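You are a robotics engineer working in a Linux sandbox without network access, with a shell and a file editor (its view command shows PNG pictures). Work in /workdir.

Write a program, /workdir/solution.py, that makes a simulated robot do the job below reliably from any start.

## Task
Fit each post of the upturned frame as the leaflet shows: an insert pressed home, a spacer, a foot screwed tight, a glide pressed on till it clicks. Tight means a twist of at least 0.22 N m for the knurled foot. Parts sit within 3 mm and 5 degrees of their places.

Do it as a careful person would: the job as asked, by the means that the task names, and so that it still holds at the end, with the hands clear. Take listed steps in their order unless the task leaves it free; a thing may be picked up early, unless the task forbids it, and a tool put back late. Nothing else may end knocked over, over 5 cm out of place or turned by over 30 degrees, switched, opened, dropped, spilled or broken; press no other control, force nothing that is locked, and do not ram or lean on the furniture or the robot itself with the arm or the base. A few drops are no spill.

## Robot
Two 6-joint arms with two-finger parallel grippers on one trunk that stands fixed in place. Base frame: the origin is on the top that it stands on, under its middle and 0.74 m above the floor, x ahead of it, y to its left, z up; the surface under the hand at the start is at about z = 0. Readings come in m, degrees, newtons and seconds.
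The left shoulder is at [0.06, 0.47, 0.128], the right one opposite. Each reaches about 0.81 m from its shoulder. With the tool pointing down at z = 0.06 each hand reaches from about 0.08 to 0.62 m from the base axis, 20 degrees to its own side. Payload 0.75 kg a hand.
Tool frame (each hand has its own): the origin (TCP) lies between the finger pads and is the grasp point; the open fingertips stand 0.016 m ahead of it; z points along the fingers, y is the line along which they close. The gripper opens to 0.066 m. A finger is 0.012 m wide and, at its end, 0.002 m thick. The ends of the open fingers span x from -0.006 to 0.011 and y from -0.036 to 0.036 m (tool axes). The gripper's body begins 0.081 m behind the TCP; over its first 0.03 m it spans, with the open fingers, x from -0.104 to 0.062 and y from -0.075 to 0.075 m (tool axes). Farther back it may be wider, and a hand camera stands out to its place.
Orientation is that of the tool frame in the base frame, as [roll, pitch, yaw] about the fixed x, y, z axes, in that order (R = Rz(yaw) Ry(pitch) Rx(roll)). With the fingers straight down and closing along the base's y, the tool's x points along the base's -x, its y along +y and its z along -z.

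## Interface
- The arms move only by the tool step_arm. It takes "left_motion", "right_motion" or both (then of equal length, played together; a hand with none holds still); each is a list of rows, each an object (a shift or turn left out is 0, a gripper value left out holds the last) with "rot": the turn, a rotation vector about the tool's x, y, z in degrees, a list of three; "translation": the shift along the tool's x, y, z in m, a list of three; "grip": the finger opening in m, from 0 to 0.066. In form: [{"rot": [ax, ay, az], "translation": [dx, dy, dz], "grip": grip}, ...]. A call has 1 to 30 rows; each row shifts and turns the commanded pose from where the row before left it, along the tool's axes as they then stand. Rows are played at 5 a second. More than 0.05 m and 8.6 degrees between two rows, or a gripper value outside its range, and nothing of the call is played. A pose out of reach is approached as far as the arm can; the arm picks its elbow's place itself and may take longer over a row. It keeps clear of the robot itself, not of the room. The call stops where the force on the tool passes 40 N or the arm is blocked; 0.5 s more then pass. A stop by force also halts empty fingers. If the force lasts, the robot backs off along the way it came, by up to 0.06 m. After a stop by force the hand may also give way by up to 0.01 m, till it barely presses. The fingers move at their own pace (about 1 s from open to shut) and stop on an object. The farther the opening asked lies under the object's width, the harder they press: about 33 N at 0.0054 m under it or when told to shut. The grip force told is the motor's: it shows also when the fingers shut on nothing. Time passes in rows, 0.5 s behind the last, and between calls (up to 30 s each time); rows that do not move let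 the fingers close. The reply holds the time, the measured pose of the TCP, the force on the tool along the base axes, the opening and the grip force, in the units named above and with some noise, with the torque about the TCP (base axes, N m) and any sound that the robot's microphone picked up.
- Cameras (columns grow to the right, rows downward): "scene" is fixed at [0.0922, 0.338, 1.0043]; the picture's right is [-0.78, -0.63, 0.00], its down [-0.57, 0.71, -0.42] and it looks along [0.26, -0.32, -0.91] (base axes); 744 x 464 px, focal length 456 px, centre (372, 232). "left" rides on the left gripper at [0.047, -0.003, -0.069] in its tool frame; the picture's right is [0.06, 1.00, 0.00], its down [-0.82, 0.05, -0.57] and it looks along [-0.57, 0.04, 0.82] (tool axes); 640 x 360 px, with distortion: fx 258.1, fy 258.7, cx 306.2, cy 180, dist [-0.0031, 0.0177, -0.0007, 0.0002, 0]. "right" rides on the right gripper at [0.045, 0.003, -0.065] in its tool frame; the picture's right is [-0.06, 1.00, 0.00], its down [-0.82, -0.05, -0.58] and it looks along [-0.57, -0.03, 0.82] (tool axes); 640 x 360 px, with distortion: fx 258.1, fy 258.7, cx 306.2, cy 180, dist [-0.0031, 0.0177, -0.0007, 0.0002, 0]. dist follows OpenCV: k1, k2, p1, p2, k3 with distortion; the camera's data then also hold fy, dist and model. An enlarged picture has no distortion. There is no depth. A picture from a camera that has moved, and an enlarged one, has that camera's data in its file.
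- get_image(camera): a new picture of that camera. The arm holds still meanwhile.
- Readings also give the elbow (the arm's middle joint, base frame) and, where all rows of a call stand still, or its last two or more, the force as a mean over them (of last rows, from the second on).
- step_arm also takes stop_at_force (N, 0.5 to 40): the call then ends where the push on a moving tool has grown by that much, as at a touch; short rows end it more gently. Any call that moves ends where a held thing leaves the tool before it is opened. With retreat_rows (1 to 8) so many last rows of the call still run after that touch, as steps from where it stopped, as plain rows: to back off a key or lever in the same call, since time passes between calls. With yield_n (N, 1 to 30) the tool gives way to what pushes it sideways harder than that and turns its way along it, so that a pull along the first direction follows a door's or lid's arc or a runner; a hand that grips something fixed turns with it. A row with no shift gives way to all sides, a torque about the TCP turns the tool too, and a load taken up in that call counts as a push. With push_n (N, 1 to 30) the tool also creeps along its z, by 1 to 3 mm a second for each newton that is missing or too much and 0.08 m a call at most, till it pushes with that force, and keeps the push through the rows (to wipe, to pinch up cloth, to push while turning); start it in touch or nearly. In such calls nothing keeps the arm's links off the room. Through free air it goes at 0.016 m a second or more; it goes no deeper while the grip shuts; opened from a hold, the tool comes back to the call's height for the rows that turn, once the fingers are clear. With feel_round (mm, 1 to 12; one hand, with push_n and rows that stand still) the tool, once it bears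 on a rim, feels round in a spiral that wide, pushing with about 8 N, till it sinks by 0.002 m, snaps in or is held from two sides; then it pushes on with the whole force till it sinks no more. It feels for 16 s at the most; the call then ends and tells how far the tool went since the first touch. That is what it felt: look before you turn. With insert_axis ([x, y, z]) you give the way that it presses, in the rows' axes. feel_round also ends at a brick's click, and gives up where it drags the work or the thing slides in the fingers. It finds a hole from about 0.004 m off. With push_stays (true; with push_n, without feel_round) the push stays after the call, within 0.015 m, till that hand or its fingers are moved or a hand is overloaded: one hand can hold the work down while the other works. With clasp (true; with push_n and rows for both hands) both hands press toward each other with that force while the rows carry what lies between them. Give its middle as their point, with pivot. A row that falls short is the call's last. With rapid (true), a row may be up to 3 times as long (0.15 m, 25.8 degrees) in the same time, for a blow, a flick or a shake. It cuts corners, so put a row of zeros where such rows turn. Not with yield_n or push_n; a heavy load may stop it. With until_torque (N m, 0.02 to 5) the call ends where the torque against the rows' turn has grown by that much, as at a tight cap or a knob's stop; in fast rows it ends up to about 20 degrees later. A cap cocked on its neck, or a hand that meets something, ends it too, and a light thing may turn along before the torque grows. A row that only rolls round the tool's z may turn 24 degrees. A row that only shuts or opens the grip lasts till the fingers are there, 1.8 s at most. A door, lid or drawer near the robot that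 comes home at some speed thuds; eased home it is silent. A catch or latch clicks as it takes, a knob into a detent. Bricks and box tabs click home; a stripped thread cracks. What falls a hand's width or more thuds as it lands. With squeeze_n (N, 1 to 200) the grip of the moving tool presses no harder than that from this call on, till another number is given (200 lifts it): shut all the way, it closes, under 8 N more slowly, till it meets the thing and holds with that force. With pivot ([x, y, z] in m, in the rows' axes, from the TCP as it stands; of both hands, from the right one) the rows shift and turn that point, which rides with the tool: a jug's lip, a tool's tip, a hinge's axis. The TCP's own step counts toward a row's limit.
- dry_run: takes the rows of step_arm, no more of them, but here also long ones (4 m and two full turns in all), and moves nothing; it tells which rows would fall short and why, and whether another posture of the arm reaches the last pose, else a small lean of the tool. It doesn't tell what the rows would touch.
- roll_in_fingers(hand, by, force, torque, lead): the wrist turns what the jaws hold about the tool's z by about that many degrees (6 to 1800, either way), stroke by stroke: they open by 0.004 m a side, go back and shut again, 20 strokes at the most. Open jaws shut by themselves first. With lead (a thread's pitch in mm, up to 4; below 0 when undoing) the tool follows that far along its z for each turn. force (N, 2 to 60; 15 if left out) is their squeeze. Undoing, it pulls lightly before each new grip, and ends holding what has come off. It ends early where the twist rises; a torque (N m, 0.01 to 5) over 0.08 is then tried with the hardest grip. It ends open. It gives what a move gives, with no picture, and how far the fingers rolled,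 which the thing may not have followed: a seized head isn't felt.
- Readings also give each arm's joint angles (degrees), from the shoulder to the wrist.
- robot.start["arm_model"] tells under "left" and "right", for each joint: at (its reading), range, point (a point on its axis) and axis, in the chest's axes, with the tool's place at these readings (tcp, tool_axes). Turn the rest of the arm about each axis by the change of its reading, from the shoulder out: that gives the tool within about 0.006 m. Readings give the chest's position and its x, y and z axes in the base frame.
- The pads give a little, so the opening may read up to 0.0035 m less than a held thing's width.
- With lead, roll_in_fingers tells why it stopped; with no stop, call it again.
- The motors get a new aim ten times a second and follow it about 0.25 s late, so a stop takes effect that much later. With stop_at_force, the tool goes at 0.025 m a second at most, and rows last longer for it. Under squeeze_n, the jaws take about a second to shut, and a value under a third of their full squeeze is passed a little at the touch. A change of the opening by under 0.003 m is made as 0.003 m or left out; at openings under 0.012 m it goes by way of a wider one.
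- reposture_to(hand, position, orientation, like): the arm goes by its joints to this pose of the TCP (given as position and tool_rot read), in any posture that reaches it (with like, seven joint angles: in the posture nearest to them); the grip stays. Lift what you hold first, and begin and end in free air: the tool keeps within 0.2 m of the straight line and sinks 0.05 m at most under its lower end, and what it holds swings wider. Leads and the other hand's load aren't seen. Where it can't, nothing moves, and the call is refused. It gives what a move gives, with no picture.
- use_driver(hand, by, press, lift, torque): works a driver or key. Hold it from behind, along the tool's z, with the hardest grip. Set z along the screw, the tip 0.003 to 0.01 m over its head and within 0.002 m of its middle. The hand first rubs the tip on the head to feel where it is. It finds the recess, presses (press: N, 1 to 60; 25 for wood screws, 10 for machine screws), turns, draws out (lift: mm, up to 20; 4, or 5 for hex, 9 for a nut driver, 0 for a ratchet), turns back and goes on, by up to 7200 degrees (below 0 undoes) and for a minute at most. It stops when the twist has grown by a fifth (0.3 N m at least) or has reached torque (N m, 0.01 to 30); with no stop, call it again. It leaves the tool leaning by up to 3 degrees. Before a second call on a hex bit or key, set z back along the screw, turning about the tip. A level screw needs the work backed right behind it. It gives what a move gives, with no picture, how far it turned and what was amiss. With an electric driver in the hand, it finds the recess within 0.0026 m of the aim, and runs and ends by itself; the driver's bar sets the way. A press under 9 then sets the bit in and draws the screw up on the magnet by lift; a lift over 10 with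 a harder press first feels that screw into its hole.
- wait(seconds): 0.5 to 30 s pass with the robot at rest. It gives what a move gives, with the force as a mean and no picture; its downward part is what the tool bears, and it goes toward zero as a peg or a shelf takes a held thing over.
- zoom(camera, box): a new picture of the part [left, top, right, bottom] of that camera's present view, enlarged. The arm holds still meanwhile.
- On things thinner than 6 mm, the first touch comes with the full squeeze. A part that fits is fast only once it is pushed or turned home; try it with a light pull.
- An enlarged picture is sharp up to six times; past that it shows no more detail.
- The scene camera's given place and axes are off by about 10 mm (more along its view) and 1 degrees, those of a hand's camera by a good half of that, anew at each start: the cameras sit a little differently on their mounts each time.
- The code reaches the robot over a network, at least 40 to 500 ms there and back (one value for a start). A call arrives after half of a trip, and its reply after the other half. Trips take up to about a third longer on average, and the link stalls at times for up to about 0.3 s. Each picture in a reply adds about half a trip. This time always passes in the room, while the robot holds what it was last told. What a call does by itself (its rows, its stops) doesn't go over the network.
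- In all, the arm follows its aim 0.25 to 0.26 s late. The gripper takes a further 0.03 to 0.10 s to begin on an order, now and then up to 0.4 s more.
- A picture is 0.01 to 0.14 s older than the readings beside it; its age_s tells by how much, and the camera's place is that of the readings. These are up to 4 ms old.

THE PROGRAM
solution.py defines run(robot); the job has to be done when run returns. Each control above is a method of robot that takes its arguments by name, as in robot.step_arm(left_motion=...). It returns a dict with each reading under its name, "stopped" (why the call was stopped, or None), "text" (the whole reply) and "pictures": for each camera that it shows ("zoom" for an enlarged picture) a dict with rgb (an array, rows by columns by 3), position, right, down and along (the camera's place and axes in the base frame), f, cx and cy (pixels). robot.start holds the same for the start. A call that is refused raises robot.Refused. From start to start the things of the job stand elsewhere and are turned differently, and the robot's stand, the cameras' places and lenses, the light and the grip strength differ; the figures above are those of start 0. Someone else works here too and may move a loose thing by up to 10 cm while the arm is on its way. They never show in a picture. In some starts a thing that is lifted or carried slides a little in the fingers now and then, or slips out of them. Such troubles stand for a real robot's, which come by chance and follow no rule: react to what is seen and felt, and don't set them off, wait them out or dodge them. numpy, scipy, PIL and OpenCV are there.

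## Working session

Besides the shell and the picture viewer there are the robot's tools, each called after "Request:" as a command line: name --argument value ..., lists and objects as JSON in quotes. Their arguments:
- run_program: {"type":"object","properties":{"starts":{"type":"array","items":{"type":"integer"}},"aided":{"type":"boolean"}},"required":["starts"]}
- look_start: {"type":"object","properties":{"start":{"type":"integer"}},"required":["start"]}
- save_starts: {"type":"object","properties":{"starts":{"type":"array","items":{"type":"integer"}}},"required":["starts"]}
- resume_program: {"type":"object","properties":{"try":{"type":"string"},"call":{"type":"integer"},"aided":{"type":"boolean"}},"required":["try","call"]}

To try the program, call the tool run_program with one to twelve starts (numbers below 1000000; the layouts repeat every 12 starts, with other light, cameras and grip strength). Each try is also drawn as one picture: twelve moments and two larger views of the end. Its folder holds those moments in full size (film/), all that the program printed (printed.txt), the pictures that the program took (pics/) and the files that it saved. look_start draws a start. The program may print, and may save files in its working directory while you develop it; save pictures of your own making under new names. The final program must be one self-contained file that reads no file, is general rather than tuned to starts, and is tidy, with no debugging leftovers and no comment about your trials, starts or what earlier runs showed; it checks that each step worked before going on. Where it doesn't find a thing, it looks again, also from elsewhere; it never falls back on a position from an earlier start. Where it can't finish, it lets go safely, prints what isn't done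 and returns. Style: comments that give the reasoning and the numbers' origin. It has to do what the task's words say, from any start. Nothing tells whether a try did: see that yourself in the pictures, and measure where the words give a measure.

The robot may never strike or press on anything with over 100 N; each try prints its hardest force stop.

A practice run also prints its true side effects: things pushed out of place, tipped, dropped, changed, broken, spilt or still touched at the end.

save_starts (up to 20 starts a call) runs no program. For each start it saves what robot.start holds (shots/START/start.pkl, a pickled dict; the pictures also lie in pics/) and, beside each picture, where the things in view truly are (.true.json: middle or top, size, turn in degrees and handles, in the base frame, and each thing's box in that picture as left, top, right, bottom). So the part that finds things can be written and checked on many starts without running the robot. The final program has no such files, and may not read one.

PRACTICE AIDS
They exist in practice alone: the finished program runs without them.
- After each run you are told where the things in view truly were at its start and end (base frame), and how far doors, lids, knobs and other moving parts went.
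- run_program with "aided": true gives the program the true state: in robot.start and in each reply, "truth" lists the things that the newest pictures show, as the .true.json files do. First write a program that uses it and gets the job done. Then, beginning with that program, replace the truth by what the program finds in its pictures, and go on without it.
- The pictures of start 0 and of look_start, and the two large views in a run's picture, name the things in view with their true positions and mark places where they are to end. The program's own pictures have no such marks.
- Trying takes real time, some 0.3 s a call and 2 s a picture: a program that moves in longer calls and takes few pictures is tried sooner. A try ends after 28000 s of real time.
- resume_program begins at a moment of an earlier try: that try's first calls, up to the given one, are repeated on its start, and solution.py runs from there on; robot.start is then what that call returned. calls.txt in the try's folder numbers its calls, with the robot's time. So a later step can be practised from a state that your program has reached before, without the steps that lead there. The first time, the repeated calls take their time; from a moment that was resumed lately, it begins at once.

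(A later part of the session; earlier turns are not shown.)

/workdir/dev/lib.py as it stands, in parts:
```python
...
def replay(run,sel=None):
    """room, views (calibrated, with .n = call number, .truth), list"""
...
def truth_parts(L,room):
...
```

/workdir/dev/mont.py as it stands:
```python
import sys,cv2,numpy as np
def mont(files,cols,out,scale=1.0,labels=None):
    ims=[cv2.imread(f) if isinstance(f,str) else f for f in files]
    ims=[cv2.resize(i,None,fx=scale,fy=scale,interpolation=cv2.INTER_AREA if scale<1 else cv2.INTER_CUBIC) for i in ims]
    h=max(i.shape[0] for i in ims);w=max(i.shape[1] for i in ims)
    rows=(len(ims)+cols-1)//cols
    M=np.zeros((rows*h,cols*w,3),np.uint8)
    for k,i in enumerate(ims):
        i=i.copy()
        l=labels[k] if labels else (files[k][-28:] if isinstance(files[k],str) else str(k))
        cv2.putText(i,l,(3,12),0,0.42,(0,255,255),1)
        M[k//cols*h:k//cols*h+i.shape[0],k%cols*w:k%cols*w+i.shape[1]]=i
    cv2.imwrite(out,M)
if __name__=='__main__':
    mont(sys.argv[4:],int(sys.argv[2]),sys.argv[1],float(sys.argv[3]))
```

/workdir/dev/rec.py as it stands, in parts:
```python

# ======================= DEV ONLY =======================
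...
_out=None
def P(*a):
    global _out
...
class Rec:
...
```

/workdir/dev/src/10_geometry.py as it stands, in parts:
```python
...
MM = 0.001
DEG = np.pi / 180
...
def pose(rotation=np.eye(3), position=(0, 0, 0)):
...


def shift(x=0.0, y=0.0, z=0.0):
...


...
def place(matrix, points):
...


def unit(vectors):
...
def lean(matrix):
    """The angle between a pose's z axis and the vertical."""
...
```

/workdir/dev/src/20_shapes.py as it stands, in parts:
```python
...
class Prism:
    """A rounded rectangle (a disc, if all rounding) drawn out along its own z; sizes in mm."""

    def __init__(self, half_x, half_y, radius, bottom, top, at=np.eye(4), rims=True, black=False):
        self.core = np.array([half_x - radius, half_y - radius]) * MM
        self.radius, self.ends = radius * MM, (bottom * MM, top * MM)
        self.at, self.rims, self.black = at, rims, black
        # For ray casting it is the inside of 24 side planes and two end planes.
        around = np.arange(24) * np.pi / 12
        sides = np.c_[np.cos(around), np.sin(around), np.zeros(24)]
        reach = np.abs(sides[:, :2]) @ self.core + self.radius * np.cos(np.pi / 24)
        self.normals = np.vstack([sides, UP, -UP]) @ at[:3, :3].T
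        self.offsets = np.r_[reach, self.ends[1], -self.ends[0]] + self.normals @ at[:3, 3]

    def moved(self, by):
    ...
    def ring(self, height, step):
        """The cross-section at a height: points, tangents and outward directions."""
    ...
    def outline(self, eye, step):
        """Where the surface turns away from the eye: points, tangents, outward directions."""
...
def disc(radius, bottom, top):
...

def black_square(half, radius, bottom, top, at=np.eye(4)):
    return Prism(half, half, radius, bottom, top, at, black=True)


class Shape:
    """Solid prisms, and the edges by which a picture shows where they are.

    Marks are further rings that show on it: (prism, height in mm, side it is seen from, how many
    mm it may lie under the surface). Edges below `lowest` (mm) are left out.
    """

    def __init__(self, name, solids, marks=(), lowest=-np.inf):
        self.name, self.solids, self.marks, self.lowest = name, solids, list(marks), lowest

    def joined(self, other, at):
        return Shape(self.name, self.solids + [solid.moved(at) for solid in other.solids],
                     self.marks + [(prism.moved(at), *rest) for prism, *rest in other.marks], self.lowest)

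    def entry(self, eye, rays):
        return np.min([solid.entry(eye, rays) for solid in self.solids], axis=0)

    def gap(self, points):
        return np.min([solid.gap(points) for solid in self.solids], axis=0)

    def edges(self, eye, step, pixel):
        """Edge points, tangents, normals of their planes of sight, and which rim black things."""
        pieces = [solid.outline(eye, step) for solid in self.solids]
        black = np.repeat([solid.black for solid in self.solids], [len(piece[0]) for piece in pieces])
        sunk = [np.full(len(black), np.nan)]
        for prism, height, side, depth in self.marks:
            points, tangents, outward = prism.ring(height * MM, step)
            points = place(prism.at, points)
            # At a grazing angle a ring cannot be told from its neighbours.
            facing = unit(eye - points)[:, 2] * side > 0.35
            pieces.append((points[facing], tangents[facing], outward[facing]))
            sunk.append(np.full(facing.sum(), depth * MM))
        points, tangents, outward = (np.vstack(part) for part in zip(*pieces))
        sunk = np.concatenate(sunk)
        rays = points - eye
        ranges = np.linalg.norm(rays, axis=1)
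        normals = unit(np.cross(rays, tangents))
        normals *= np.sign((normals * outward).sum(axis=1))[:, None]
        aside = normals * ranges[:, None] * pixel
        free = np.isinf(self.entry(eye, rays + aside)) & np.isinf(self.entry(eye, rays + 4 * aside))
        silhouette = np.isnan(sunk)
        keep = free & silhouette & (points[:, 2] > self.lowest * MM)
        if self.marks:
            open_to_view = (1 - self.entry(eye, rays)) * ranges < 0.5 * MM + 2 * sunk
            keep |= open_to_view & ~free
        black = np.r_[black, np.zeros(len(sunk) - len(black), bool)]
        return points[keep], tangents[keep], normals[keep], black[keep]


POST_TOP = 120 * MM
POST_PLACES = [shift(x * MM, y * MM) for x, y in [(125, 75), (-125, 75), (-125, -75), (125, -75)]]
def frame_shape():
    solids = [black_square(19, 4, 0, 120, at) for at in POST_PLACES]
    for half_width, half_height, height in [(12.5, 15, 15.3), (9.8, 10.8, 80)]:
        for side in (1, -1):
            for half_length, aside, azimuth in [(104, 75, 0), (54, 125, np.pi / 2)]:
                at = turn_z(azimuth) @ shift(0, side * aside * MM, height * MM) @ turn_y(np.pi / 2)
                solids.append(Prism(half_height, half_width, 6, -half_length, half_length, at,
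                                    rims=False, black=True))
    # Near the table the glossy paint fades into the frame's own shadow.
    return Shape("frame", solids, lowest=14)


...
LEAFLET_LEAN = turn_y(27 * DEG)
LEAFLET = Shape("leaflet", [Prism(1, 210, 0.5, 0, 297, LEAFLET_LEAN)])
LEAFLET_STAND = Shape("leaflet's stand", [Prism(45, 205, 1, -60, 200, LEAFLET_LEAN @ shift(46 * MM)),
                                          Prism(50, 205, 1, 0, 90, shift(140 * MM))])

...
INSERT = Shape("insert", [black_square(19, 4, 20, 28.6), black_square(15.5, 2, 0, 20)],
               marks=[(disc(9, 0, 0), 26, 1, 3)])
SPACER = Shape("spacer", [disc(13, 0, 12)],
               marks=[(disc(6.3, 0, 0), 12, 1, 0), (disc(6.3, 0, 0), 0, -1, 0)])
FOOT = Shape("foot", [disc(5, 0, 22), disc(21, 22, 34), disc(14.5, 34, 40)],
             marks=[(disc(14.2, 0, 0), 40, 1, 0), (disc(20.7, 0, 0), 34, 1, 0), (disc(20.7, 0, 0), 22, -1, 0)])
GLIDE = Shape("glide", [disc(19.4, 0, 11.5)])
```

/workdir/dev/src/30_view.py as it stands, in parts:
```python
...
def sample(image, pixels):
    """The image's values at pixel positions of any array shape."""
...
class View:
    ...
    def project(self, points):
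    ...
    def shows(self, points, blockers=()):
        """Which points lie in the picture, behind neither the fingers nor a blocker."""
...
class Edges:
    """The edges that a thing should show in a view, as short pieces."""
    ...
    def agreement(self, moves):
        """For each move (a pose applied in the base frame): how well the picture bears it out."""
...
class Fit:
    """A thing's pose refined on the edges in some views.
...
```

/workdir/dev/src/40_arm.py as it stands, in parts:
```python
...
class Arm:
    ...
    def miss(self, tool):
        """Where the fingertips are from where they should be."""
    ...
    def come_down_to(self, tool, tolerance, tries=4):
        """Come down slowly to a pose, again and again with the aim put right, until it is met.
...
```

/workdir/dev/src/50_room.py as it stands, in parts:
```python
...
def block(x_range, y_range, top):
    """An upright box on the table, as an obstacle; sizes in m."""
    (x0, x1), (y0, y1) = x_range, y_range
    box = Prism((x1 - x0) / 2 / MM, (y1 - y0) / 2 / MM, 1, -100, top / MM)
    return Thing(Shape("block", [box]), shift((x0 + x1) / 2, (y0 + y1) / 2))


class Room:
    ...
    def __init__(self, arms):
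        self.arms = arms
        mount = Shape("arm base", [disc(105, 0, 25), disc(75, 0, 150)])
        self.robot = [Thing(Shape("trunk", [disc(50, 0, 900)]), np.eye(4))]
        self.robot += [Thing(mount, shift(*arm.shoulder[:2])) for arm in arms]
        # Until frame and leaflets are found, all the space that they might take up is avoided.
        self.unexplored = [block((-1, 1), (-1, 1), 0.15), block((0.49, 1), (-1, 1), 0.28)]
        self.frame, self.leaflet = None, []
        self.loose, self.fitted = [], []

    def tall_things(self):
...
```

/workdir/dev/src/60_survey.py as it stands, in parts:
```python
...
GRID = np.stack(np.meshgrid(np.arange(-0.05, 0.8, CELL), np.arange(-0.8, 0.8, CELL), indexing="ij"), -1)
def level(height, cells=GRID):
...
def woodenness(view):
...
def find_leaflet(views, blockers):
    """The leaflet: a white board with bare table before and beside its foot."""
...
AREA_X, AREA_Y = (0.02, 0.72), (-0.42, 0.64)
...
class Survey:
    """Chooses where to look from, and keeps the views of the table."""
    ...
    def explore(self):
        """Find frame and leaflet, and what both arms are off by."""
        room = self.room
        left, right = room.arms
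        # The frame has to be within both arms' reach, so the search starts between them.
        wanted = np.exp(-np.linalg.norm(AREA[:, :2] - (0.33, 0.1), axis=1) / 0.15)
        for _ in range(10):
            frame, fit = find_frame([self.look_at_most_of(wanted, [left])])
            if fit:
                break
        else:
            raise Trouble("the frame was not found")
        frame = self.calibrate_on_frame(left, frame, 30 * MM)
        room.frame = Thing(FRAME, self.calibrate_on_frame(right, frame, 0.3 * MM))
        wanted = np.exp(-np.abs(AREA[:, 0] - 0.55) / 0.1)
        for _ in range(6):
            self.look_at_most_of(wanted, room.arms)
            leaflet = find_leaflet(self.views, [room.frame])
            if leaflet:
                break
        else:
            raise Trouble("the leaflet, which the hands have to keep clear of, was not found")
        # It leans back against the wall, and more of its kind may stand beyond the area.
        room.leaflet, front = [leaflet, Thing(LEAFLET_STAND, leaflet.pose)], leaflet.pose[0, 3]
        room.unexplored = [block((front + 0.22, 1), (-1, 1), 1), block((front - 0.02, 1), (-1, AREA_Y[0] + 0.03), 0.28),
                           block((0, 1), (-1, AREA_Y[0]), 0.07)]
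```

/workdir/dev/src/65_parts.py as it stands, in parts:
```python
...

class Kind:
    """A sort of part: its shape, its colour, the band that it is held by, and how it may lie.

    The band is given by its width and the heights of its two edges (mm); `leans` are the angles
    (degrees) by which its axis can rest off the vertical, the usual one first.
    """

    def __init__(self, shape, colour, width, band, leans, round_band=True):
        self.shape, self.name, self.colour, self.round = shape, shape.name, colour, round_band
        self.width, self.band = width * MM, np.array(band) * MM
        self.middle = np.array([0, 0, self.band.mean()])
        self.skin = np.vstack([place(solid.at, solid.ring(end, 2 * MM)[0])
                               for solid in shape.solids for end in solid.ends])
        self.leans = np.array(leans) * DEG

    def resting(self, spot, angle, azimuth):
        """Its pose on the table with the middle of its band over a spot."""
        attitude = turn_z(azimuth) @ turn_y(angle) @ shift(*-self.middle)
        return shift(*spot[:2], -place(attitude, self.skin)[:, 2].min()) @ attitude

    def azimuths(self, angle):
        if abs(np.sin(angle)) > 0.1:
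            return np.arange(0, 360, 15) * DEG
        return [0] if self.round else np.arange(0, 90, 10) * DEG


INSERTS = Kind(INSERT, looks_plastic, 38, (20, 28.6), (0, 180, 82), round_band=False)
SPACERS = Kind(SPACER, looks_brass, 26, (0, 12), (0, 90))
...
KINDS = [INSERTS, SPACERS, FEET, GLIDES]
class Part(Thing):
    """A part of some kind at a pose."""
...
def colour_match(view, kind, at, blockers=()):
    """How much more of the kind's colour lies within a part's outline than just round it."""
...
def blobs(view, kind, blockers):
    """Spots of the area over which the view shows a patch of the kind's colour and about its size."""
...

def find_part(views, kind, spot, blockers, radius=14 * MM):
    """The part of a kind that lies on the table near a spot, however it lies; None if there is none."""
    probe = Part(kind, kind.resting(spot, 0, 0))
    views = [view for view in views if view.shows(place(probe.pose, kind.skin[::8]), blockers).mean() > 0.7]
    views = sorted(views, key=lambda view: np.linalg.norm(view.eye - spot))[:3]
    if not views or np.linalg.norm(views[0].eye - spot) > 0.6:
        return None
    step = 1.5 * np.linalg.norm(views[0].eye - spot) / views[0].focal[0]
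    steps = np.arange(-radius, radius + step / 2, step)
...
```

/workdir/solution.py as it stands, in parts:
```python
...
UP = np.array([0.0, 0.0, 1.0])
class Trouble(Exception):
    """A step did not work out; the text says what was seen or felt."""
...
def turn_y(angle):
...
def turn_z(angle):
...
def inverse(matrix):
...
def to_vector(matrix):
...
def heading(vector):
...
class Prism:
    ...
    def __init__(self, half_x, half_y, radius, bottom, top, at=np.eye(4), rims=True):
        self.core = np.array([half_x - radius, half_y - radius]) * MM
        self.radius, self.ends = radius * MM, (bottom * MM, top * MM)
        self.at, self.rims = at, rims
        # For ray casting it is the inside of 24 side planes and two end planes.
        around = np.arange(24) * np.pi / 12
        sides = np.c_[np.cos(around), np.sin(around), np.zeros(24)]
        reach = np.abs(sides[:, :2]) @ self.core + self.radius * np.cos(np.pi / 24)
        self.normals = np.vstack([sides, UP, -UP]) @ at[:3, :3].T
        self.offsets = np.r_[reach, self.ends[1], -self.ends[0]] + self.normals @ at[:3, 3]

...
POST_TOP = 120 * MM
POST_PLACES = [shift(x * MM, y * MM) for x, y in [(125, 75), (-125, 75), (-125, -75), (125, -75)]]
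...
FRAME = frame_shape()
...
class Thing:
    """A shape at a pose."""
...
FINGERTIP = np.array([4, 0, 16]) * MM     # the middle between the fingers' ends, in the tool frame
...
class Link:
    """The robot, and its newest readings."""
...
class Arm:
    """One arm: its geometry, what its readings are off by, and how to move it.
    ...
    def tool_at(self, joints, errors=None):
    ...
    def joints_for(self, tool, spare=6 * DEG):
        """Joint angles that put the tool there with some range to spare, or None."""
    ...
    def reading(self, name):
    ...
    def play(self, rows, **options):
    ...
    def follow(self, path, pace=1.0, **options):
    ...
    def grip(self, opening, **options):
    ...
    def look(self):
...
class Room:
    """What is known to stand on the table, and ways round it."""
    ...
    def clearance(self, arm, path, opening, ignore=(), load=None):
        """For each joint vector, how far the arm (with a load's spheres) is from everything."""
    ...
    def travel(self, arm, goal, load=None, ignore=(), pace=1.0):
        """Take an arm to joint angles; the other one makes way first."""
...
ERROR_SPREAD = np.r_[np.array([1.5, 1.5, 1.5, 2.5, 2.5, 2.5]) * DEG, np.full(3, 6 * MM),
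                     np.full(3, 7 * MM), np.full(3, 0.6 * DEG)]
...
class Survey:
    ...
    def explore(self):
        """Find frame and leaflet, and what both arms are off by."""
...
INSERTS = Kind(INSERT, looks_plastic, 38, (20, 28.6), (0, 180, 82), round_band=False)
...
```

```bash
cd /workdir/dev && python - <<'E'
p='src/20_shapes.py'; s=open(p).read()
s=s.replace(", black=False):","):").replace("self.at, self.rims, self.black = at, rims, black","self.at, self.rims = at, rims").replace("black_square","square").replace(", black=True","")
a=s.index('class Shape:'); b=s.index('POST_TOP =')
s=s[:a]+'''class Shape:
    """Solid prisms of some paint, and the edges by which a picture shows where they are.

    Marks are further rings that show on it: (prism, height in mm, side it is seen from, how many
    mm it may lie under the surface). Edges below `lowest` (mm) are left out.
    """

    def __init__(self, solids, paint=None, marks=(), lowest=-np.inf):
        self.solids, self.marks, self.lowest = solids, list(marks), lowest * MM
        self.solid_paints, self.mark_paints = [paint] * len(solids), [paint] * len(marks)

    def joined(self, other, at):
        both = copy.copy(self)
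        both.solids = self.solids + [solid.moved(at) for solid in other.solids]
        both.marks = self.marks + [(prism.moved(at), *rest) for prism, *rest in other.marks]
        both.solid_paints = self.solid_paints + other.solid_paints
        both.mark_paints = self.mark_paints + other.mark_paints
        return both

    def entries(self, eye, rays):
        return np.array([solid.entry(eye, rays) for solid in self.solids])

    def entry(self, eye, rays):
        return self.entries(eye, rays).min(axis=0)

    def gap(self, points):
        return np.min([solid.gap(points) for solid in self.solids], axis=0)

    def edges(self, eye, step, pixel):
        """Edge points, tangents, normals of their planes of sight, and which rim black things."""
        pieces = [solid.outline(eye, step) for solid in self.solids]
        for prism, height, side, _ in self.marks:
            points, tangents, outward = prism.ring(height * MM, step)
            points = place(prism.at, points)
            # At a grazing angle a ring cannot be told from its neighbours.
            facing = unit(eye - points)[:, 2] * side > 0.35
            pieces.append((points[facing], tangents[facing], outward[facing]))
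        counts = [len(piece[0]) for piece in pieces]
        paints = np.repeat(self.solid_paints + self.mark_paints, counts)
        sunk = np.repeat([np.nan] * len(self.solids) + [mark[3] * MM for mark in self.marks], counts)
        points, tangents, outward = (np.vstack(part) for part in zip(*pieces))
        rays = points - eye
        ranges = np.linalg.norm(rays, axis=1)
        normals = unit(np.cross(rays, tangents))
        normals *= np.sign((normals * outward).sum(axis=1))[:, None]
        # An outline shows only where something of another paint lies beside it.
        aside = normals * ranges[:, None] * pixel
        beside = np.minimum(self.entries(eye, rays + aside), self.entries(eye, rays + 4 * aside))
        free = ~(np.isfinite(beside) & (np.array(self.solid_paints)[:, None] == paints)).any(axis=0)
        covered = (1 - self.entry(eye, rays + aside / 4)) * ranges
        keep = np.where(np.isnan(sunk), free & (covered < 2 * MM), ~free & (covered < 0.5 * MM + 2 * sunk))
        keep &= points[:, 2] > self.lowest
        return points[keep], tangents[keep], normals[keep], (np.isnan(sunk) & (paints == "black"))[keep]


'''+s[b:]
s=s.replace('Shape("frame", solids, lowest=14)','Shape(solids, "black", lowest=14)').replace('Shape("leaflet", [Prism(1, 210, 0.5, 0, 297, LEAFLET_LEAN)])','Shape([Prism(1, 210, 0.5, 0, 297, LEAFLET_LEAN)], "white")').replace('''Shape("leaflet's stand", [''','Shape([').replace("                                          Prism(50, 205","                       Prism(50, 205")
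for n,c in (('insert','black'),('spacer','brass'),('foot','steel')):
    i=s.index(f'Shape("{n}", ['); j=s.index(',\n',i); s=s[:i]+'Shape('+s[i+len(f'Shape("{n}", '):j]+f', "{c}"'+s[j:]
s=s.replace('Shape("glide", [disc(19.4, 0, 11.5)])','Shape([disc(19.4, 0, 11.5)], "red")')
open(p,'w').write(s)

p='src/50_room.py'; s=open(p).read()
s=s.replace('Shape("block", [box])','Shape([box])').replace('Shape("arm base", [','Shape([').replace('Shape("trunk", [','Shape([')
open(p,'w').write(s)

p='src/65_parts.py'; s=open(p).read()
a=s.index('class Kind:'); b=s.index('    def resting')
s=s[:a]+'''class Kind:
    """A sort of part; lengths in mm, from its lower end.

    It is held by a band that is `width` across and lies between two heights, with the fingertips
    no lower than `tips`, or they would meet what it goes onto. `leans` are the angles (degrees) by
    which its axis can rest off the vertical, the usual one first. Once fitted it stands at `seat`
    above the table; it starts to engage `travel` above that.
    """

    def __init__(self, name, shape, colour, width, band, tips, leans, seat, travel):
        self.name, self.shape, self.colour, self.round = name, shape, colour, shape is not INSERT
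        self.width, self.tips, self.seat, self.travel = width * MM, tips * MM, seat * MM, travel * MM
        self.middle = np.array([0, 0, np.mean(band) * MM])
        self.skin = np.vstack([place(solid.at, solid.ring(end, 2 * MM)[0])
                               for solid in shape.solids for end in solid.ends])
        self.height, self.leans = self.skin[:, 2].max(), np.array(leans) * DEG

'''+s[b:]
a=s.index('INSERTS = Kind'); b=s.index('KINDS =')
s=s[:a]+'''INSERTS = Kind("insert", INSERT, looks_plastic, 38, (20, 28.6), 21, (0, 180, 82), seat=100, travel=20)
SPACERS = Kind("spacer", SPACER, looks_brass, 26, (0, 12), 4.3, (0, 90), seat=126, travel=3)
FEET = Kind("foot", FOOT, looks_steel, 42, (22, 34), 21, (0, 180, 54, 90), seat=116, travel=22)
GLIDES = Kind("glide", GLIDE, looks_red, 39, (0, 11.5), 2, (0, 90), seat=151, travel=6)
'''+s[b:]
a=s.index('def find_part')
s=s[:a]+'''def nearest_views(views, kind, spot, blockers):
    """The three nearest views that show most of a part at this spot."""
    skin = place(kind.resting(spot, 0, 0), kind.skin[::8])
    views = sorted((view for view in views if np.linalg.norm(view.eye - spot) < 0.6),
                   key=lambda view: np.linalg.norm(view.eye - spot))
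    return list(itertools.islice((view for view in views if view.shows(skin, blockers).mean() > 0.7), 3))


def find_part(views, kind, spot, blockers, radius=14 * MM):
    """The part of a kind that lies on the table near a spot, however it lies; None if there is none."""
    step = 1.5 * np.linalg.norm(views[0].eye - spot) / views[0].focal[0]
    steps = np.arange(-radius, radius + step / 2, step)
    moves = np.array([shift(x, y) for x in steps for y in steps])
    # The share of edges found and the colour match add up to 1.35 and more for real parts, and to
    # 1.0 at most for tubes, print and shadows.
    best, best_score = None, 1.1
    for angle in kind.leans:
        guesses = []
        for azimuth in kind.azimuths(angle):
            guess = Part(kind, kind.resting(spot, angle, azimuth))
            edges = [Edges(view, guess, blockers) for view in views]
            scores = sum(each.agreement(moves) for each in edges) / (sum(len(each.points) for each in edges) + 10)
            guesses.append((scores.max(), moves[scores.argmax()] @ guess.pose))
        for _, at in sorted(guesses, key=lambda guess: -guess[0])[:3]:
            # A foot in the block stands 4 mm higher and may lean by 5 degrees.
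            slack = 3 if kind is FEET else 1
            spread = np.r_[5 * MM, 5 * MM, slack * MM, slack * DEG, slack * DEG, 10 * DEG]
            fit = Fit(views, Part(kind, at), spread, shift(*place(at, kind.middle)), blockers)
            score = fit.quality + np.mean([colour_match(view, kind, fit.pose, blockers) for view in views])
            if score > best_score:
                best, best_score = Part(kind, fit.pose), score
                best.score = score
        if best_score > 1.5:
            break
    return best


def find_parts(room, kind, new_views, views, count):
    """Add up to so many parts of a kind that new views show to the room's loose things."""
    blockers = room.tall_things()
    spots = []
    for spot in (spot for view in new_views for spot in blobs(view, kind, blockers)):
        if min(thing.gap(spot) for thing in room.robot + blockers + room.loose) > 8 * MM:
            near = nearest_views(views, kind, spot, blockers)
            matches = [colour_match(view, kind, kind.resting(spot, 0, 0), blockers) for view in near]
            if near and np.mean(matches) > 0.15:
                spots.append((np.mean(matches), spot, near))
    tried = []
    for _, spot, near in sorted(spots, key=lambda entry: -entry[0]):
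        if (count > 0 and all(np.linalg.norm(spot - other) > 15 * MM for other in tried)
                and all(thing.gap(spot) > 8 * MM for thing in room.loose)):
            tried.append(spot)
            part = find_part(near, kind, spot, blockers)
            if part and all(thing.gap(part.middle) > 8 * MM for thing in room.loose):
                room.loose.append(part)
                count -= 1
'''
open(p,'w').write(s)

p='src/60_survey.py'; s=open(p).read()
s=s.replace('''                           block((0, 1), (-1, AREA_Y[0]), 0.07)]
''','''                           block((0, 1), (-1, AREA_Y[0]), 0.07), None]
        self.mark_table_edge()

    def bare_table(self):
        """A map of where the views show the table's wood; what lies or stands there hides it."""
        cells, blockers = level(0), self.room.tall_things()
        total, count = np.zeros(GRID.shape[:2]), np.zeros(GRID.shape[:2])
        for view in self.views:
            seen = view.shows(cells) & (np.linalg.norm(cells - view.eye, axis=-1) < 0.7)
            total += seen * sample(woodenness(view), view.project(cells))
            count += seen
        return total / np.maximum(count, 1)

    def mark_table_edge(self):
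        """A sink stands left of the table, with its rim 0.13 m higher."""
        wooden = (self.bare_table() > 0.5)[(GRID[:, 0, 0] > 0.2) & (GRID[:, 0, 0] < 0.6)]
        edge = GRID[0, wooden.mean(axis=0) > 0.25, 1].max()
        self.room.unexplored[-1] = block((0.15, 1), (edge + 25 * MM, 1), 0.15)
''')
open(p,'w').write(s)
E
cat > t11.py <<'E'
from lib import *
import time,sys
ims=[]
for run in sys.argv[1:]:
    room,V,L=replay(run); TP=truth_parts(L,room); t=time.time()
    F=find_leaflet(V,[room.frame]).pose
    for l in room.leaflet: l.pose=F
    for kind in KINDS:
        for i in range(20,len(V)+1):
            n=4-sum(p.kind is kind for p in room.loose)
            if n: find_parts(room,kind,V[:i] if i==20 else V[i-1:i],V[:i],n); last=i
        print(run,kind.name,last,round(time.time()-t,1),[(round(p.score,2),round(lean(p.pose)/DEG),round(1000*min(np.linalg.norm((x[1]-p.middle)[:2]) for x in TP))) for p in room.loose if p.kind is kind])
    sv=Survey(room); sv.views=V; room.unexplored=[None]; sv.mark_table_edge(); print(room.unexplored[0].pose[1,3]*2-1)
    ims.append(cv2.cvtColor((sv.bare_table()*255).astype(np.uint8)[::-1,::-1].copy(),cv2.COLOR_GRAY2BGR))
mont(ims,3,'a.png',2)
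E
python t11.py 008_start2 008_start5 008_start10
```

```text
008_start2 insert 20 5.4 [(np.float64(1.58), 0, 1), (np.float64(1.62), 1, 2), (np.float64(1.41), 0, 2), (np.float64(1.48), 1, 3)]
008_start2 spacer 20 6.5 [(np.float64(1.71), 0, 2), (np.float64(1.66), 0, 2), (np.float64(1.59), 0, 1), (np.float64(1.72), 0, 3)]
008_start2 foot 20 9.8 [(np.float64(1.53), 2, 3), (np.float64(1.5), 2, 3), (np.float64(1.63), 180, 6), (np.float64(1.36), 2, 3)]
008_start2 glide 20 11.4 [(np.float64(1.89), 0, 2), (np.float64(1.8), 0, 2), (np.float64(1.92), 1, 3), (np.float64(1.9), 1, 87)]
0.5600000000000014
008_start5 insert 20 4.7 [(np.float64(1.69), 1, 1), (np.float64(1.63), 0, 1), (np.float64(1.6), 0, 1), (np.float64(1.37), 0, 2)]
008_start5 spacer 20 6.2 [(np.float64(1.71), 0, 1), (np.float64(1.69), 0, 1), (np.float64(1.67), 0, 2), (np.float64(1.62), 0, 1)]
008_start5 foot 20 11.1 [(np.float64(1.57), 2, 0), (np.float64(1.49), 1, 1), (np.float64(1.36), 3, 3), (np.float64(1.43), 7, 1)]
008_start5 glide 20 12.4 [(np.float64(1.92), 0, 1), (np.float64(1.91), 1, 1), (np.float64(1.89), 1, 0), (np.float64(1.88), 1, 94)]
0.5600000000000014
008_start10 insert 20 5.3 [(np.float64(1.57), 0, 0), (np.float64(1.47), 1, 1), (np.float64(1.47), 1, 0), (np.float64(1.38), 0, 1)]
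008_start10 spacer 20 6.7 [(np.float64(1.77), 0, 1), (np.float64(1.59), 0, 1), (np.float64(1.63), 0, 0), (np.float64(1.56), 0, 1)]
008_start10 foot 20 9.7 [(np.float64(1.62), 1, 0), (np.float64(1.52), 177, 0), (np.float64(1.57), 2, 0), (np.float64(1.45), 2, 2)]
008_start10 glide 20 10.8 [(np.float64(1.85), 1, 1), (np.float64(1.89), 1, 1), (np.float64(1.83), 1, 1), (np.float64(1.85), 1, 1)]
0.6150000000000011
```

View /workdir/dev/a.png

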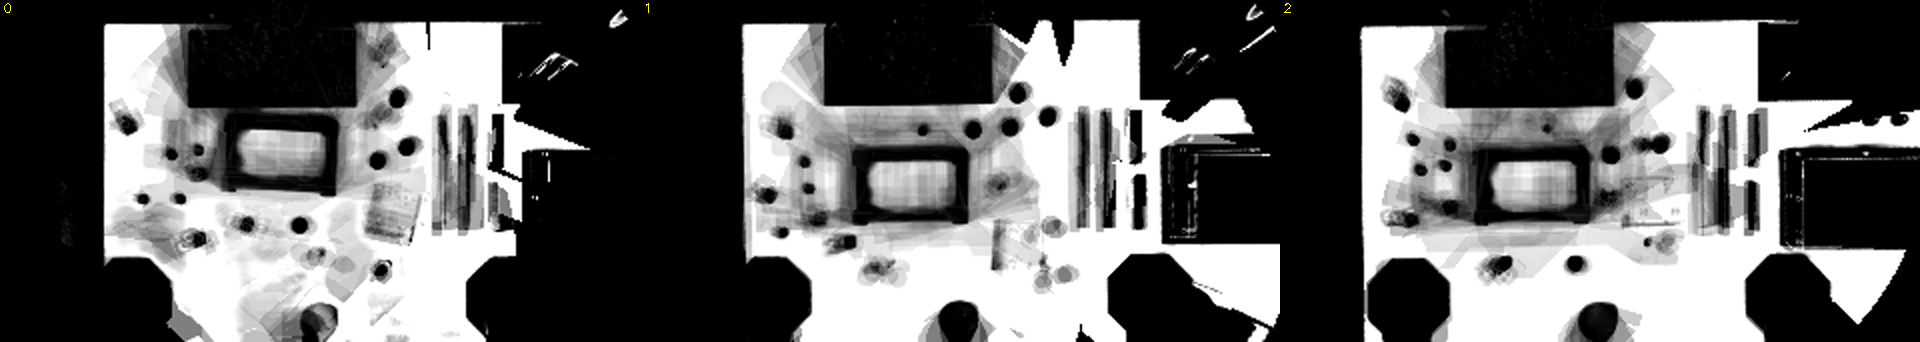

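```bash
cd /workdir/dev && cat > src/70_hands.py <<'E'


# ---------------------------------------------------------------------------
# Taking and carrying parts
# ---------------------------------------------------------------------------

TIP_CORNERS = FINGERTIP + np.array([[5.5, 0, 0], [-5.5, 0, 0]]) * MM
STEEPEST = 52 * DEG      # tilted more, the hand's camera would meet the table
PLAY = 18 * MM           # how much wider than a part the fingers open round it


def hold_for(kind, angle):
    """A part's pose in the tool frame if the fingers come at its band so far off its axis."""
    tool = turn_y(np.pi - angle)
    tip = kind.middle + 5 * MM * tool[:3, 2]
    if np.cos(angle) > 0:
        tip[2] = max(tip[2], kind.tips + TIP_CORNERS[:, 0].std() * abs(np.sin(angle)))
    return inverse(shift(*tip) @ tool @ shift(*-FINGERTIP))


def hold_angle(hold):
    return np.arctan2(-hold[0, 2], -hold[2, 2])


class Load:
    """A part in a hand; `hold` is its pose in the tool frame."""

    def __init__(self, arm, kind, hold):
        self.arm, self.kind, self.hold = arm, kind, hold

    def part(self):
        return Part(self.kind, self.arm.tool @ self.hold)

    def spheres(self):
        rim = place(self.hold, self.kind.skin[::6])
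        return np.c_[rim, np.full(len(rim), 1 * MM)]

    def is_held(self):
        # The pads give, so the opening reads up to 3.5 mm under the width.
        return -6 * MM < self.arm.opening - self.kind.width < 2 * MM


class Way:
    """A tool pose at a part's place, with the joint angles to look at that place from first."""

    def __init__(self, arm, tool, look, cost):
        self.arm, self.tool, self.look, self.cost = arm, tool, look, cost


def look_joints(arm, tool, height):
    """Joint angles back along the fingers, from which the camera sees past a load to its place."""
    pivot = shift(*tool[:3, 3]) @ turn_z(heading(tool[:3, 3] - arm.shoulder))
    for swing in np.array([0, 8, 16]) * DEG:
        joints = arm.joints_for(pivot @ turn_y(-swing) @ inverse(pivot) @ tool @ shift(-15 * MM, 0, -height))
        if joints is not None:
            return joints
    return None


def tool_for(at, hold, spin):
    """The tool pose that has a part at a pose, spun about its axis; the fingertips stay off the table."""
    tool = at @ turn_z(spin) @ inverse(hold)
    return shift(z=max(0, 2.5 * MM - place(tool, TIP_CORNERS)[:, 2].min())) @ tool


def nearest_tool(kind, at, hold, near):
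    """Of the tool poses that have a part at a pose, the one most like another."""
    spins = np.arange(0, 360, 1 if kind.round else 90) * DEG
    return tool_for(at, hold, max(spins, key=lambda spin: np.trace(
        (at @ turn_z(spin) @ inverse(hold))[:3, :3].T @ near[:3, :3])))


def ways(room, arm, kind, at, hold, ignore=()):
    """All ways in which an arm can come down to have a part at a pose, the best first."""
    options = []
    for spin in np.arange(0, 360, 15 if kind.round else 90) * DEG:
        tool = tool_for(at, hold, spin)
        if abs(tool[2, 1]) < np.sin(12 * DEG) and -tool[2, 2] > np.cos(STEEPEST):
            path = [arm.joints_for(tool), arm.joints_for(shift(z=kind.travel + 12 * MM) @ tool)]
            if path[0] is not None and path[1] is not None:
                path.append(look_joints(arm, tool, kind.travel + 55 * MM))
                if path[2] is not None and np.abs(np.diff(path, axis=0)).max() < 40 * DEG:
                    options.append((tool, path))
    if not options:
        return []
    gaps = room.clearance(arm, [joints for _, path in options for joints in path],
                          kind.width + PLAY, ignore).reshape(-1, 3).min(axis=1)
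    # Room to spare counts most; then an unrolled forearm and a bent elbow, which keep the arm exact.
    found = [Way(arm, tool, path[2], max(0, 18 - gap / MM) + abs(path[0][3]) / DEG / 6
                 + abs(path[0][5]) / DEG / 40 + max(0, 30 - path[1][2] / DEG) / 2)
             for (tool, path), gap in zip(options, gaps) if gap > 2 * MM]
    return sorted(found, key=lambda way: way.cost)


def sight_load(load, view):
    """Correct a load's hold by a view from its own hand. It can slide and pitch between the pads."""
    tool = load.arm.tool_at(view.joints)
    about, part = tool @ shift(*FINGERTIP), Part(load.kind, tool @ load.hold)
    fit = Fit([view], part, np.array([1.5 * MM, 1 * MM, 1.5 * MM, 1.5 * DEG, 1.5 * DEG, 2 * DEG]), about,
              windows=(6, 4, 2.5, 2, 1.5))
    P('  load',round(fit.quality,2),fit.count,(to_vector(inverse(about)@fit.pose@inverse(part.pose)@about)*[1e3,1e3,1e3,57,57,57]).round(1)) #D
    load.hold = inverse(tool) @ fit.pose
    return fit.quality


def take(room, way, part, hold):
    """Look at a part from near by, come down to it, grip it and lift it."""
    arm, kind = way.arm, part.kind
    arm.grip(kind.width + PLAY)
    room.travel(arm, way.look)
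    view = arm.look()
    seen = find_part([view], kind, part.middle, room.tall_things())
    if seen is None:
        raise Trouble(f"the {kind.name} is not where it was")
    P(' take',kind.name,arm.side,round(hold_angle(hold)/DEG),round(way.cost),round(seen.score,2),((seen.middle-part.middle)*1e3).round(1),round(lean(seen.pose)/DEG,1)) #D
    part.pose = seen.pose
    tool = nearest_tool(kind, part.pose, hold, way.tool)
    arm.go(shift(z=kind.travel + 12 * MM) @ tool, pace=0.6)
    arm.come_down_to(tool, 1.3 * MM)
    hold = inverse(arm.tool) @ part.pose
    hold = shift(y=-place(hold, kind.middle)[1]) @ hold
    arm.grip(0)
    load = Load(arm, kind, hold)
    P('  gripped',(arm.miss(tool)*1e3).round(1),arm.opening,arm.reading('finger_force')) #D
    if not load.is_held():
        raise Trouble(f"the fingers closed to {arm.opening / MM:.0f} mm, not on the {kind.name}")
    room.loose.remove(part)
    arm.go(shift(z=kind.travel + 12 * MM) @ tool, pace=0.3)
    arm.follow([way.look], 0.6)
    return load
E
cat > src/80_job.py <<'E'


# ---------------------------------------------------------------------------
# The job
# ---------------------------------------------------------------------------

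class Post:
    """One of the frame's posts, and the kinds of part that are on it."""

    def __init__(self, room, at):
        self.room, self.at, self.kinds = room, at, []

    def seat(self, kind):
        return self.room.frame.pose @ self.at @ shift(z=kind.seat)


class Job:
    def __init__(self, robot):
        link = Link(robot)
        self.arms = [Arm(link, "left"), Arm(link, "right")]
        self.room = Room(self.arms)
        self.survey = Survey(self.room)
        self.posts = [Post(self.room, at) for at in POST_PLACES]

    def update_frame(self, at):
        self.room.frame.pose = at
        for post in self.posts:
            post.parts = [Part(kind, post.seat(kind)) for kind in post.kinds]
        self.room.fitted = [part for post in self.posts for part in post.parts]

    def sight_post(self, view, post, blockers):
        """The foot of a post as a near view shows it, by the frame and what is fitted on it."""
        shape = FRAME
        for each in self.posts:
            for kind in each.kinds:
                shape = shape.joined(kind.shape, each.at @ shift(z=kind.seat))
        frame = self.room.frame.pose
        top = frame @ post.at @ shift(z=POST_TOP)
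        fit = Fit([view], Thing(shape, frame), np.array([4 * MM, 4 * MM, 1.5 * MM, 0.3 * DEG, 0.3 * DEG, 1.5 * DEG]),
                  top, blockers, windows=(8, 5, 3, 2, 1.5))
        P('  post',round(fit.quality,2),fit.count,(to_vector(inverse(top)@fit.pose@inverse(frame)@top)*[1e3,1e3,1e3,57,57,57]).round(1)) #D
        top = place(fit.pose @ post.at, [0, 0, POST_TOP])
        upright = shift(*top[:2]) @ turn_z(heading(fit.pose[:, 0]))
        self.update_frame(upright @ inverse(post.at))
        return shift(z=top[2] - POST_TOP) @ upright

    def offer(self, load, way, post):
        """Bring a load to just over its place on a post; gives the tool pose that would seat it."""
        arm, kind = load.arm, load.kind
        self.room.travel(arm, way.look, load.spheres())
        if not load.is_held():
            raise Trouble(f"the {kind.name} slipped out of the fingers")
        view = arm.look()
        sight_load(load, view)
        seat = self.sight_post(view, post, [load.part()]) @ shift(z=kind.seat)
        tool = nearest_tool(kind, seat, load.hold, way.tool)
        arm.go(shift(z=kind.travel + 12 * MM) @ tool, pace=0.5)
        arm.come_down_to(shift(z=kind.travel + 2.5 * MM) @ tool, 0.6 * MM, tries=6)
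        return tool
E
cat > build.py <<'E'
import sys,glob,re
src=''.join(open(f).read() for f in sorted(glob.glob('/workdir/dev/src/*.py')))
if len(sys.argv)>1: src+=open('/workdir/dev/rec.py').read()+''.join(open(f).read() for f in sys.argv[1:])
else: src=''.join(l for l in src.splitlines(True) if not l.rstrip().endswith('#D'))
open('/workdir/solution.py','w').write(src); compile(src,'solution.py','exec')
E
echo "def P(*a): print(*a)" >> lib.py
cat > e8.py <<'E'
def begin(robot):
    job=Job(robot); room=job.room; sv=job.survey
    sv.explore()
    for kind in KINDS: find_parts(room,kind,sv.views,sv.views,4)
    job.update_frame(room.frame.pose)
    P(robot.n,'survey',len(sv.views),[p.kind.name[0] for p in room.loose],[(a.errors/ERROR_SPREAD).round(1) for a in job.arms])
    pickle.dump(dict(errors=[a.errors for a in job.arms],frame=room.frame.pose,leaflet=room.leaflet[0].pose),open('state.pkl','wb'))
    return job
def extra(r): return r['text'].split('chest axes')[1].split('\n',1)[-1].split(']]')[-1].replace('\n',' ')[:330]
def tr(robot,post): 
    return [(t['name'].split()[-1],t['centre'],t.get('tilt'),t['yaw']) for t in robot.truth if t['centre'][2]>.05 and ('frame' in t['name'] or np.linalg.norm(np.array(t['centre'][:2])-post.seat(INSERTS)[:2,3])<.04)]
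def plan(job,kind,post):
    room=job.room
    for ang in (0,10,20,30,40):
        hold=hold_for(kind,ang*DEG)
        for arm in job.arms:
            w2=ways(room,arm,kind,post.seat(kind),hold,post.parts)
            if not w2: continue
            o=[(w[0].cost,w[0],p) for p in room.loose if p.kind is kind for w in [ways(room,arm,kind,p.pose,hold,[p])] if w]
            if o: _,w,p=min(o,key=lambda x:x[0]); return w,p,hold,w2[0]
def run(robot):
    robot=Rec(robot)
    try:
        job=begin(robot); room=job.room
        for kind in (INSERTS,SPACERS):
            for post in job.posts:
                pl=plan(job,kind,post)
                if not pl: P('no plan',kind.name); continue
                w,p,hold,w2=pl; arm=w.arm
                def st(n,r): P('  ',n,robot.n,(arm.miss(tool)*1e3).round(1),arm.reading('ft_force'),extra(r))
                load=take(room,w,p,hold); n=robot.n
                tool=job.offer(load,w2,post); P('  offered',robot.n-n,(arm.miss(tool)*1e3).round(1))
                st('down',arm.go(shift(z=-.001)@tool,pace=.1,stop_at_force=25))
                ax=(tool[:3,:3].T@-UP).tolist()
                if arm.miss(tool)[2]>kind.travel-(.003 if kind is INSERTS else .0015): st('feel',arm.play([{}]*5,push_n=10,feel_round=4,insert_axis=ax))
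                if kind is INSERTS:
                    st('push',arm.play([{}]*10,push_n=15,insert_axis=ax))
                    st('push',arm.play([{}]*10,push_n=25,insert_axis=ax))
                st('open',arm.grip(kind.width+PLAY))
                arm.go(shift(z=.02)@tool); arm.follow([w2.look]); v=arm.look(); post.kinds.append(kind); job.sight_post(v,post,[]); P('  truth',tr(robot,post))
    except Exception: P(traceback.format_exc())
    P('end',robot.n,time.time()-robot.t0,time.process_time())
E
python build.py e8.py
```

```text
(no output)
```

Request:
run_program --starts '[1,5]' --aided true

```text
start 1: the program ran to its end; ended at 270 s after 123 calls; force stops 0; side effects: none; picture: runs/010_start1/film.png
truly, at the start (base frame, m): upturned stool frame middle [0.231, 0.169, 0.06], turned 52.0 degrees; brass spacer middle [0.429, 0.297, 0.006], turned -26.0 degrees; brass spacer middle [0.483, 0.339, 0.006], turned 23.0 degrees; brass spacer middle [0.591, 0.392, 0.006], turned 144.0 degrees; brass spacer middle [0.457, 0.424, 0.006], turned -122.0 degrees; push-in insert middle [0.439, 0.141, 0.015], turned 13.0 degrees; knurled foot middle [0.289, -0.132, 0.024], turned -98.0 degrees; rubber glide middle [0.458, 0.078, 0.006], turned -163.0 degrees; push-in insert middle [0.336, 0.41, 0.015], turned -158.0 degrees; knurled foot middle [0.133, -0.141, 0.02], turned 54.0 degrees; rubber glide middle [0.523, -0.155, 0.006], turned 157.0 degrees; push-in insert middle [0.383, 0.499, 0.015], turned 175.0 degrees; knurled foot middle [0.202, -0.096, 0.02], turned -81.0 degrees; rubber glide middle [0.551, -0.299, 0.006], turned -35.0 degrees; push-in insert middle [0.241, 0.424, 0.015], turned -85.0 degrees; knurled foot middle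 [0.447, -0.044, 0.02], turned 23.0 degrees
truly, at the end (base frame, m): upturned stool frame middle [0.231, 0.169, 0.06], turned 52.0 degrees; brass spacer middle [0.429, 0.297, 0.006], turned -26.0 degrees; brass spacer middle [0.591, 0.392, 0.006], turned 144.0 degrees; brass spacer middle [0.457, 0.424, 0.006], turned -122.0 degrees; push-in insert middle [0.095, 0.116, 0.115], turned 52.0 degrees; knurled foot middle [0.289, -0.132, 0.024], turned -98.0 degrees; rubber glide middle [0.458, 0.078, 0.006], turned -163.0 degrees; knurled foot middle [0.133, -0.141, 0.02], turned 54.0 degrees; rubber glide middle [0.523, -0.155, 0.006], turned 157.0 degrees; push-in insert middle [0.383, 0.499, 0.015], turned 175.0 degrees; knurled foot middle [0.202, -0.096, 0.02], turned -81.0 degrees; rubber glide middle [0.551, -0.299, 0.006], turned -35.0 degrees; push-in insert middle [0.213, 0.024, 0.115], turned 142.0 degrees; knurled foot middle [0.447, -0.044, 0.02], turned 23.0 degrees; rubber glide middle [0.454, -0.118, 0.006], turned -4.0 degrees; short tube middle [0.285, -0.43, 0.013], turned 0.0 degrees

start 5: the program ran to its end; ended at 443 s after 230 calls; force stops 0; side effects: none; picture: runs/010_start5/film.png
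truly, at the start (base frame, m): upturned stool frame middle [0.332, 0.12, 0.06], turned -90.0 degrees; brass spacer middle [0.33, 0.371, 0.006], turned -10.0 degrees; brass spacer middle [0.472, 0.087, 0.006], turned -166.0 degrees; brass spacer middle [0.395, 0.38, 0.006], turned 64.0 degrees; brass spacer middle [0.222, 0.435, 0.006], turned 99.0 degrees; push-in insert middle [0.469, 0.427, 0.015], turned 177.0 degrees; knurled foot middle [0.139, 0.172, 0.02], turned -178.0 degrees; rubber glide middle [0.477, -0.131, 0.006], turned 125.0 degrees; push-in insert middle [0.313, 0.47, 0.015], turned -120.0 degrees; knurled foot middle [0.117, -0.21, 0.023], turned 83.0 degrees; rubber glide middle [0.472, -0.04, 0.006], turned 146.0 degrees; push-in insert middle [0.254, 0.346, 0.015], turned 7.0 degrees; knurled foot middle [0.326, -0.103, 0.02], turned -122.0 degrees; rubber glide middle [0.559, -0.151, 0.006], turned 84.0 degrees; push-in insert middle [0.195, 0.27, 0.015], turned -173.0 degrees; knurled foot middle [0.217, -0.183, 0.024], turned -93.0 degrees
truly, at the end (base frame, m): upturned stool frame middle [0.331, 0.119, 0.06], turned -89.0 degrees; brass spacer middle [0.405, 0.245, 0.133], turned -120.0 degrees; brass spacer middle [0.256, 0.243, 0.132], turned 33.0 degrees; brass spacer middle [0.257, -0.006, 0.132], turned 23.0 degrees; push-in insert middle [0.255, 0.243, 0.115], turned 91.0 degrees; knurled foot middle [0.139, 0.172, 0.02], turned -178.0 degrees; push-in insert middle [0.257, -0.007, 0.115], turned -89.0 degrees; knurled foot middle [0.117, -0.21, 0.023], turned 83.0 degrees; rubber glide middle [0.472, -0.04, 0.006], turned 146.0 degrees; knurled foot middle [0.326, -0.103, 0.02], turned -122.0 degrees; rubber glide middle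 [0.559, -0.151, 0.006], turned 84.0 degrees; push-in insert middle [0.405, 0.244, 0.116], turned -179.0 degrees; knurled foot middle [0.217, -0.183, 0.024], turned -93.0 degrees; rubber glide middle [0.501, -0.224, 0.006], turned 149.0 degrees; feet leaflet middle [0.631, 0.121, 0.133], turned -90.0 degrees; short tube middle [0.285, -0.43, 0.013], turned 0.0 degrees
```

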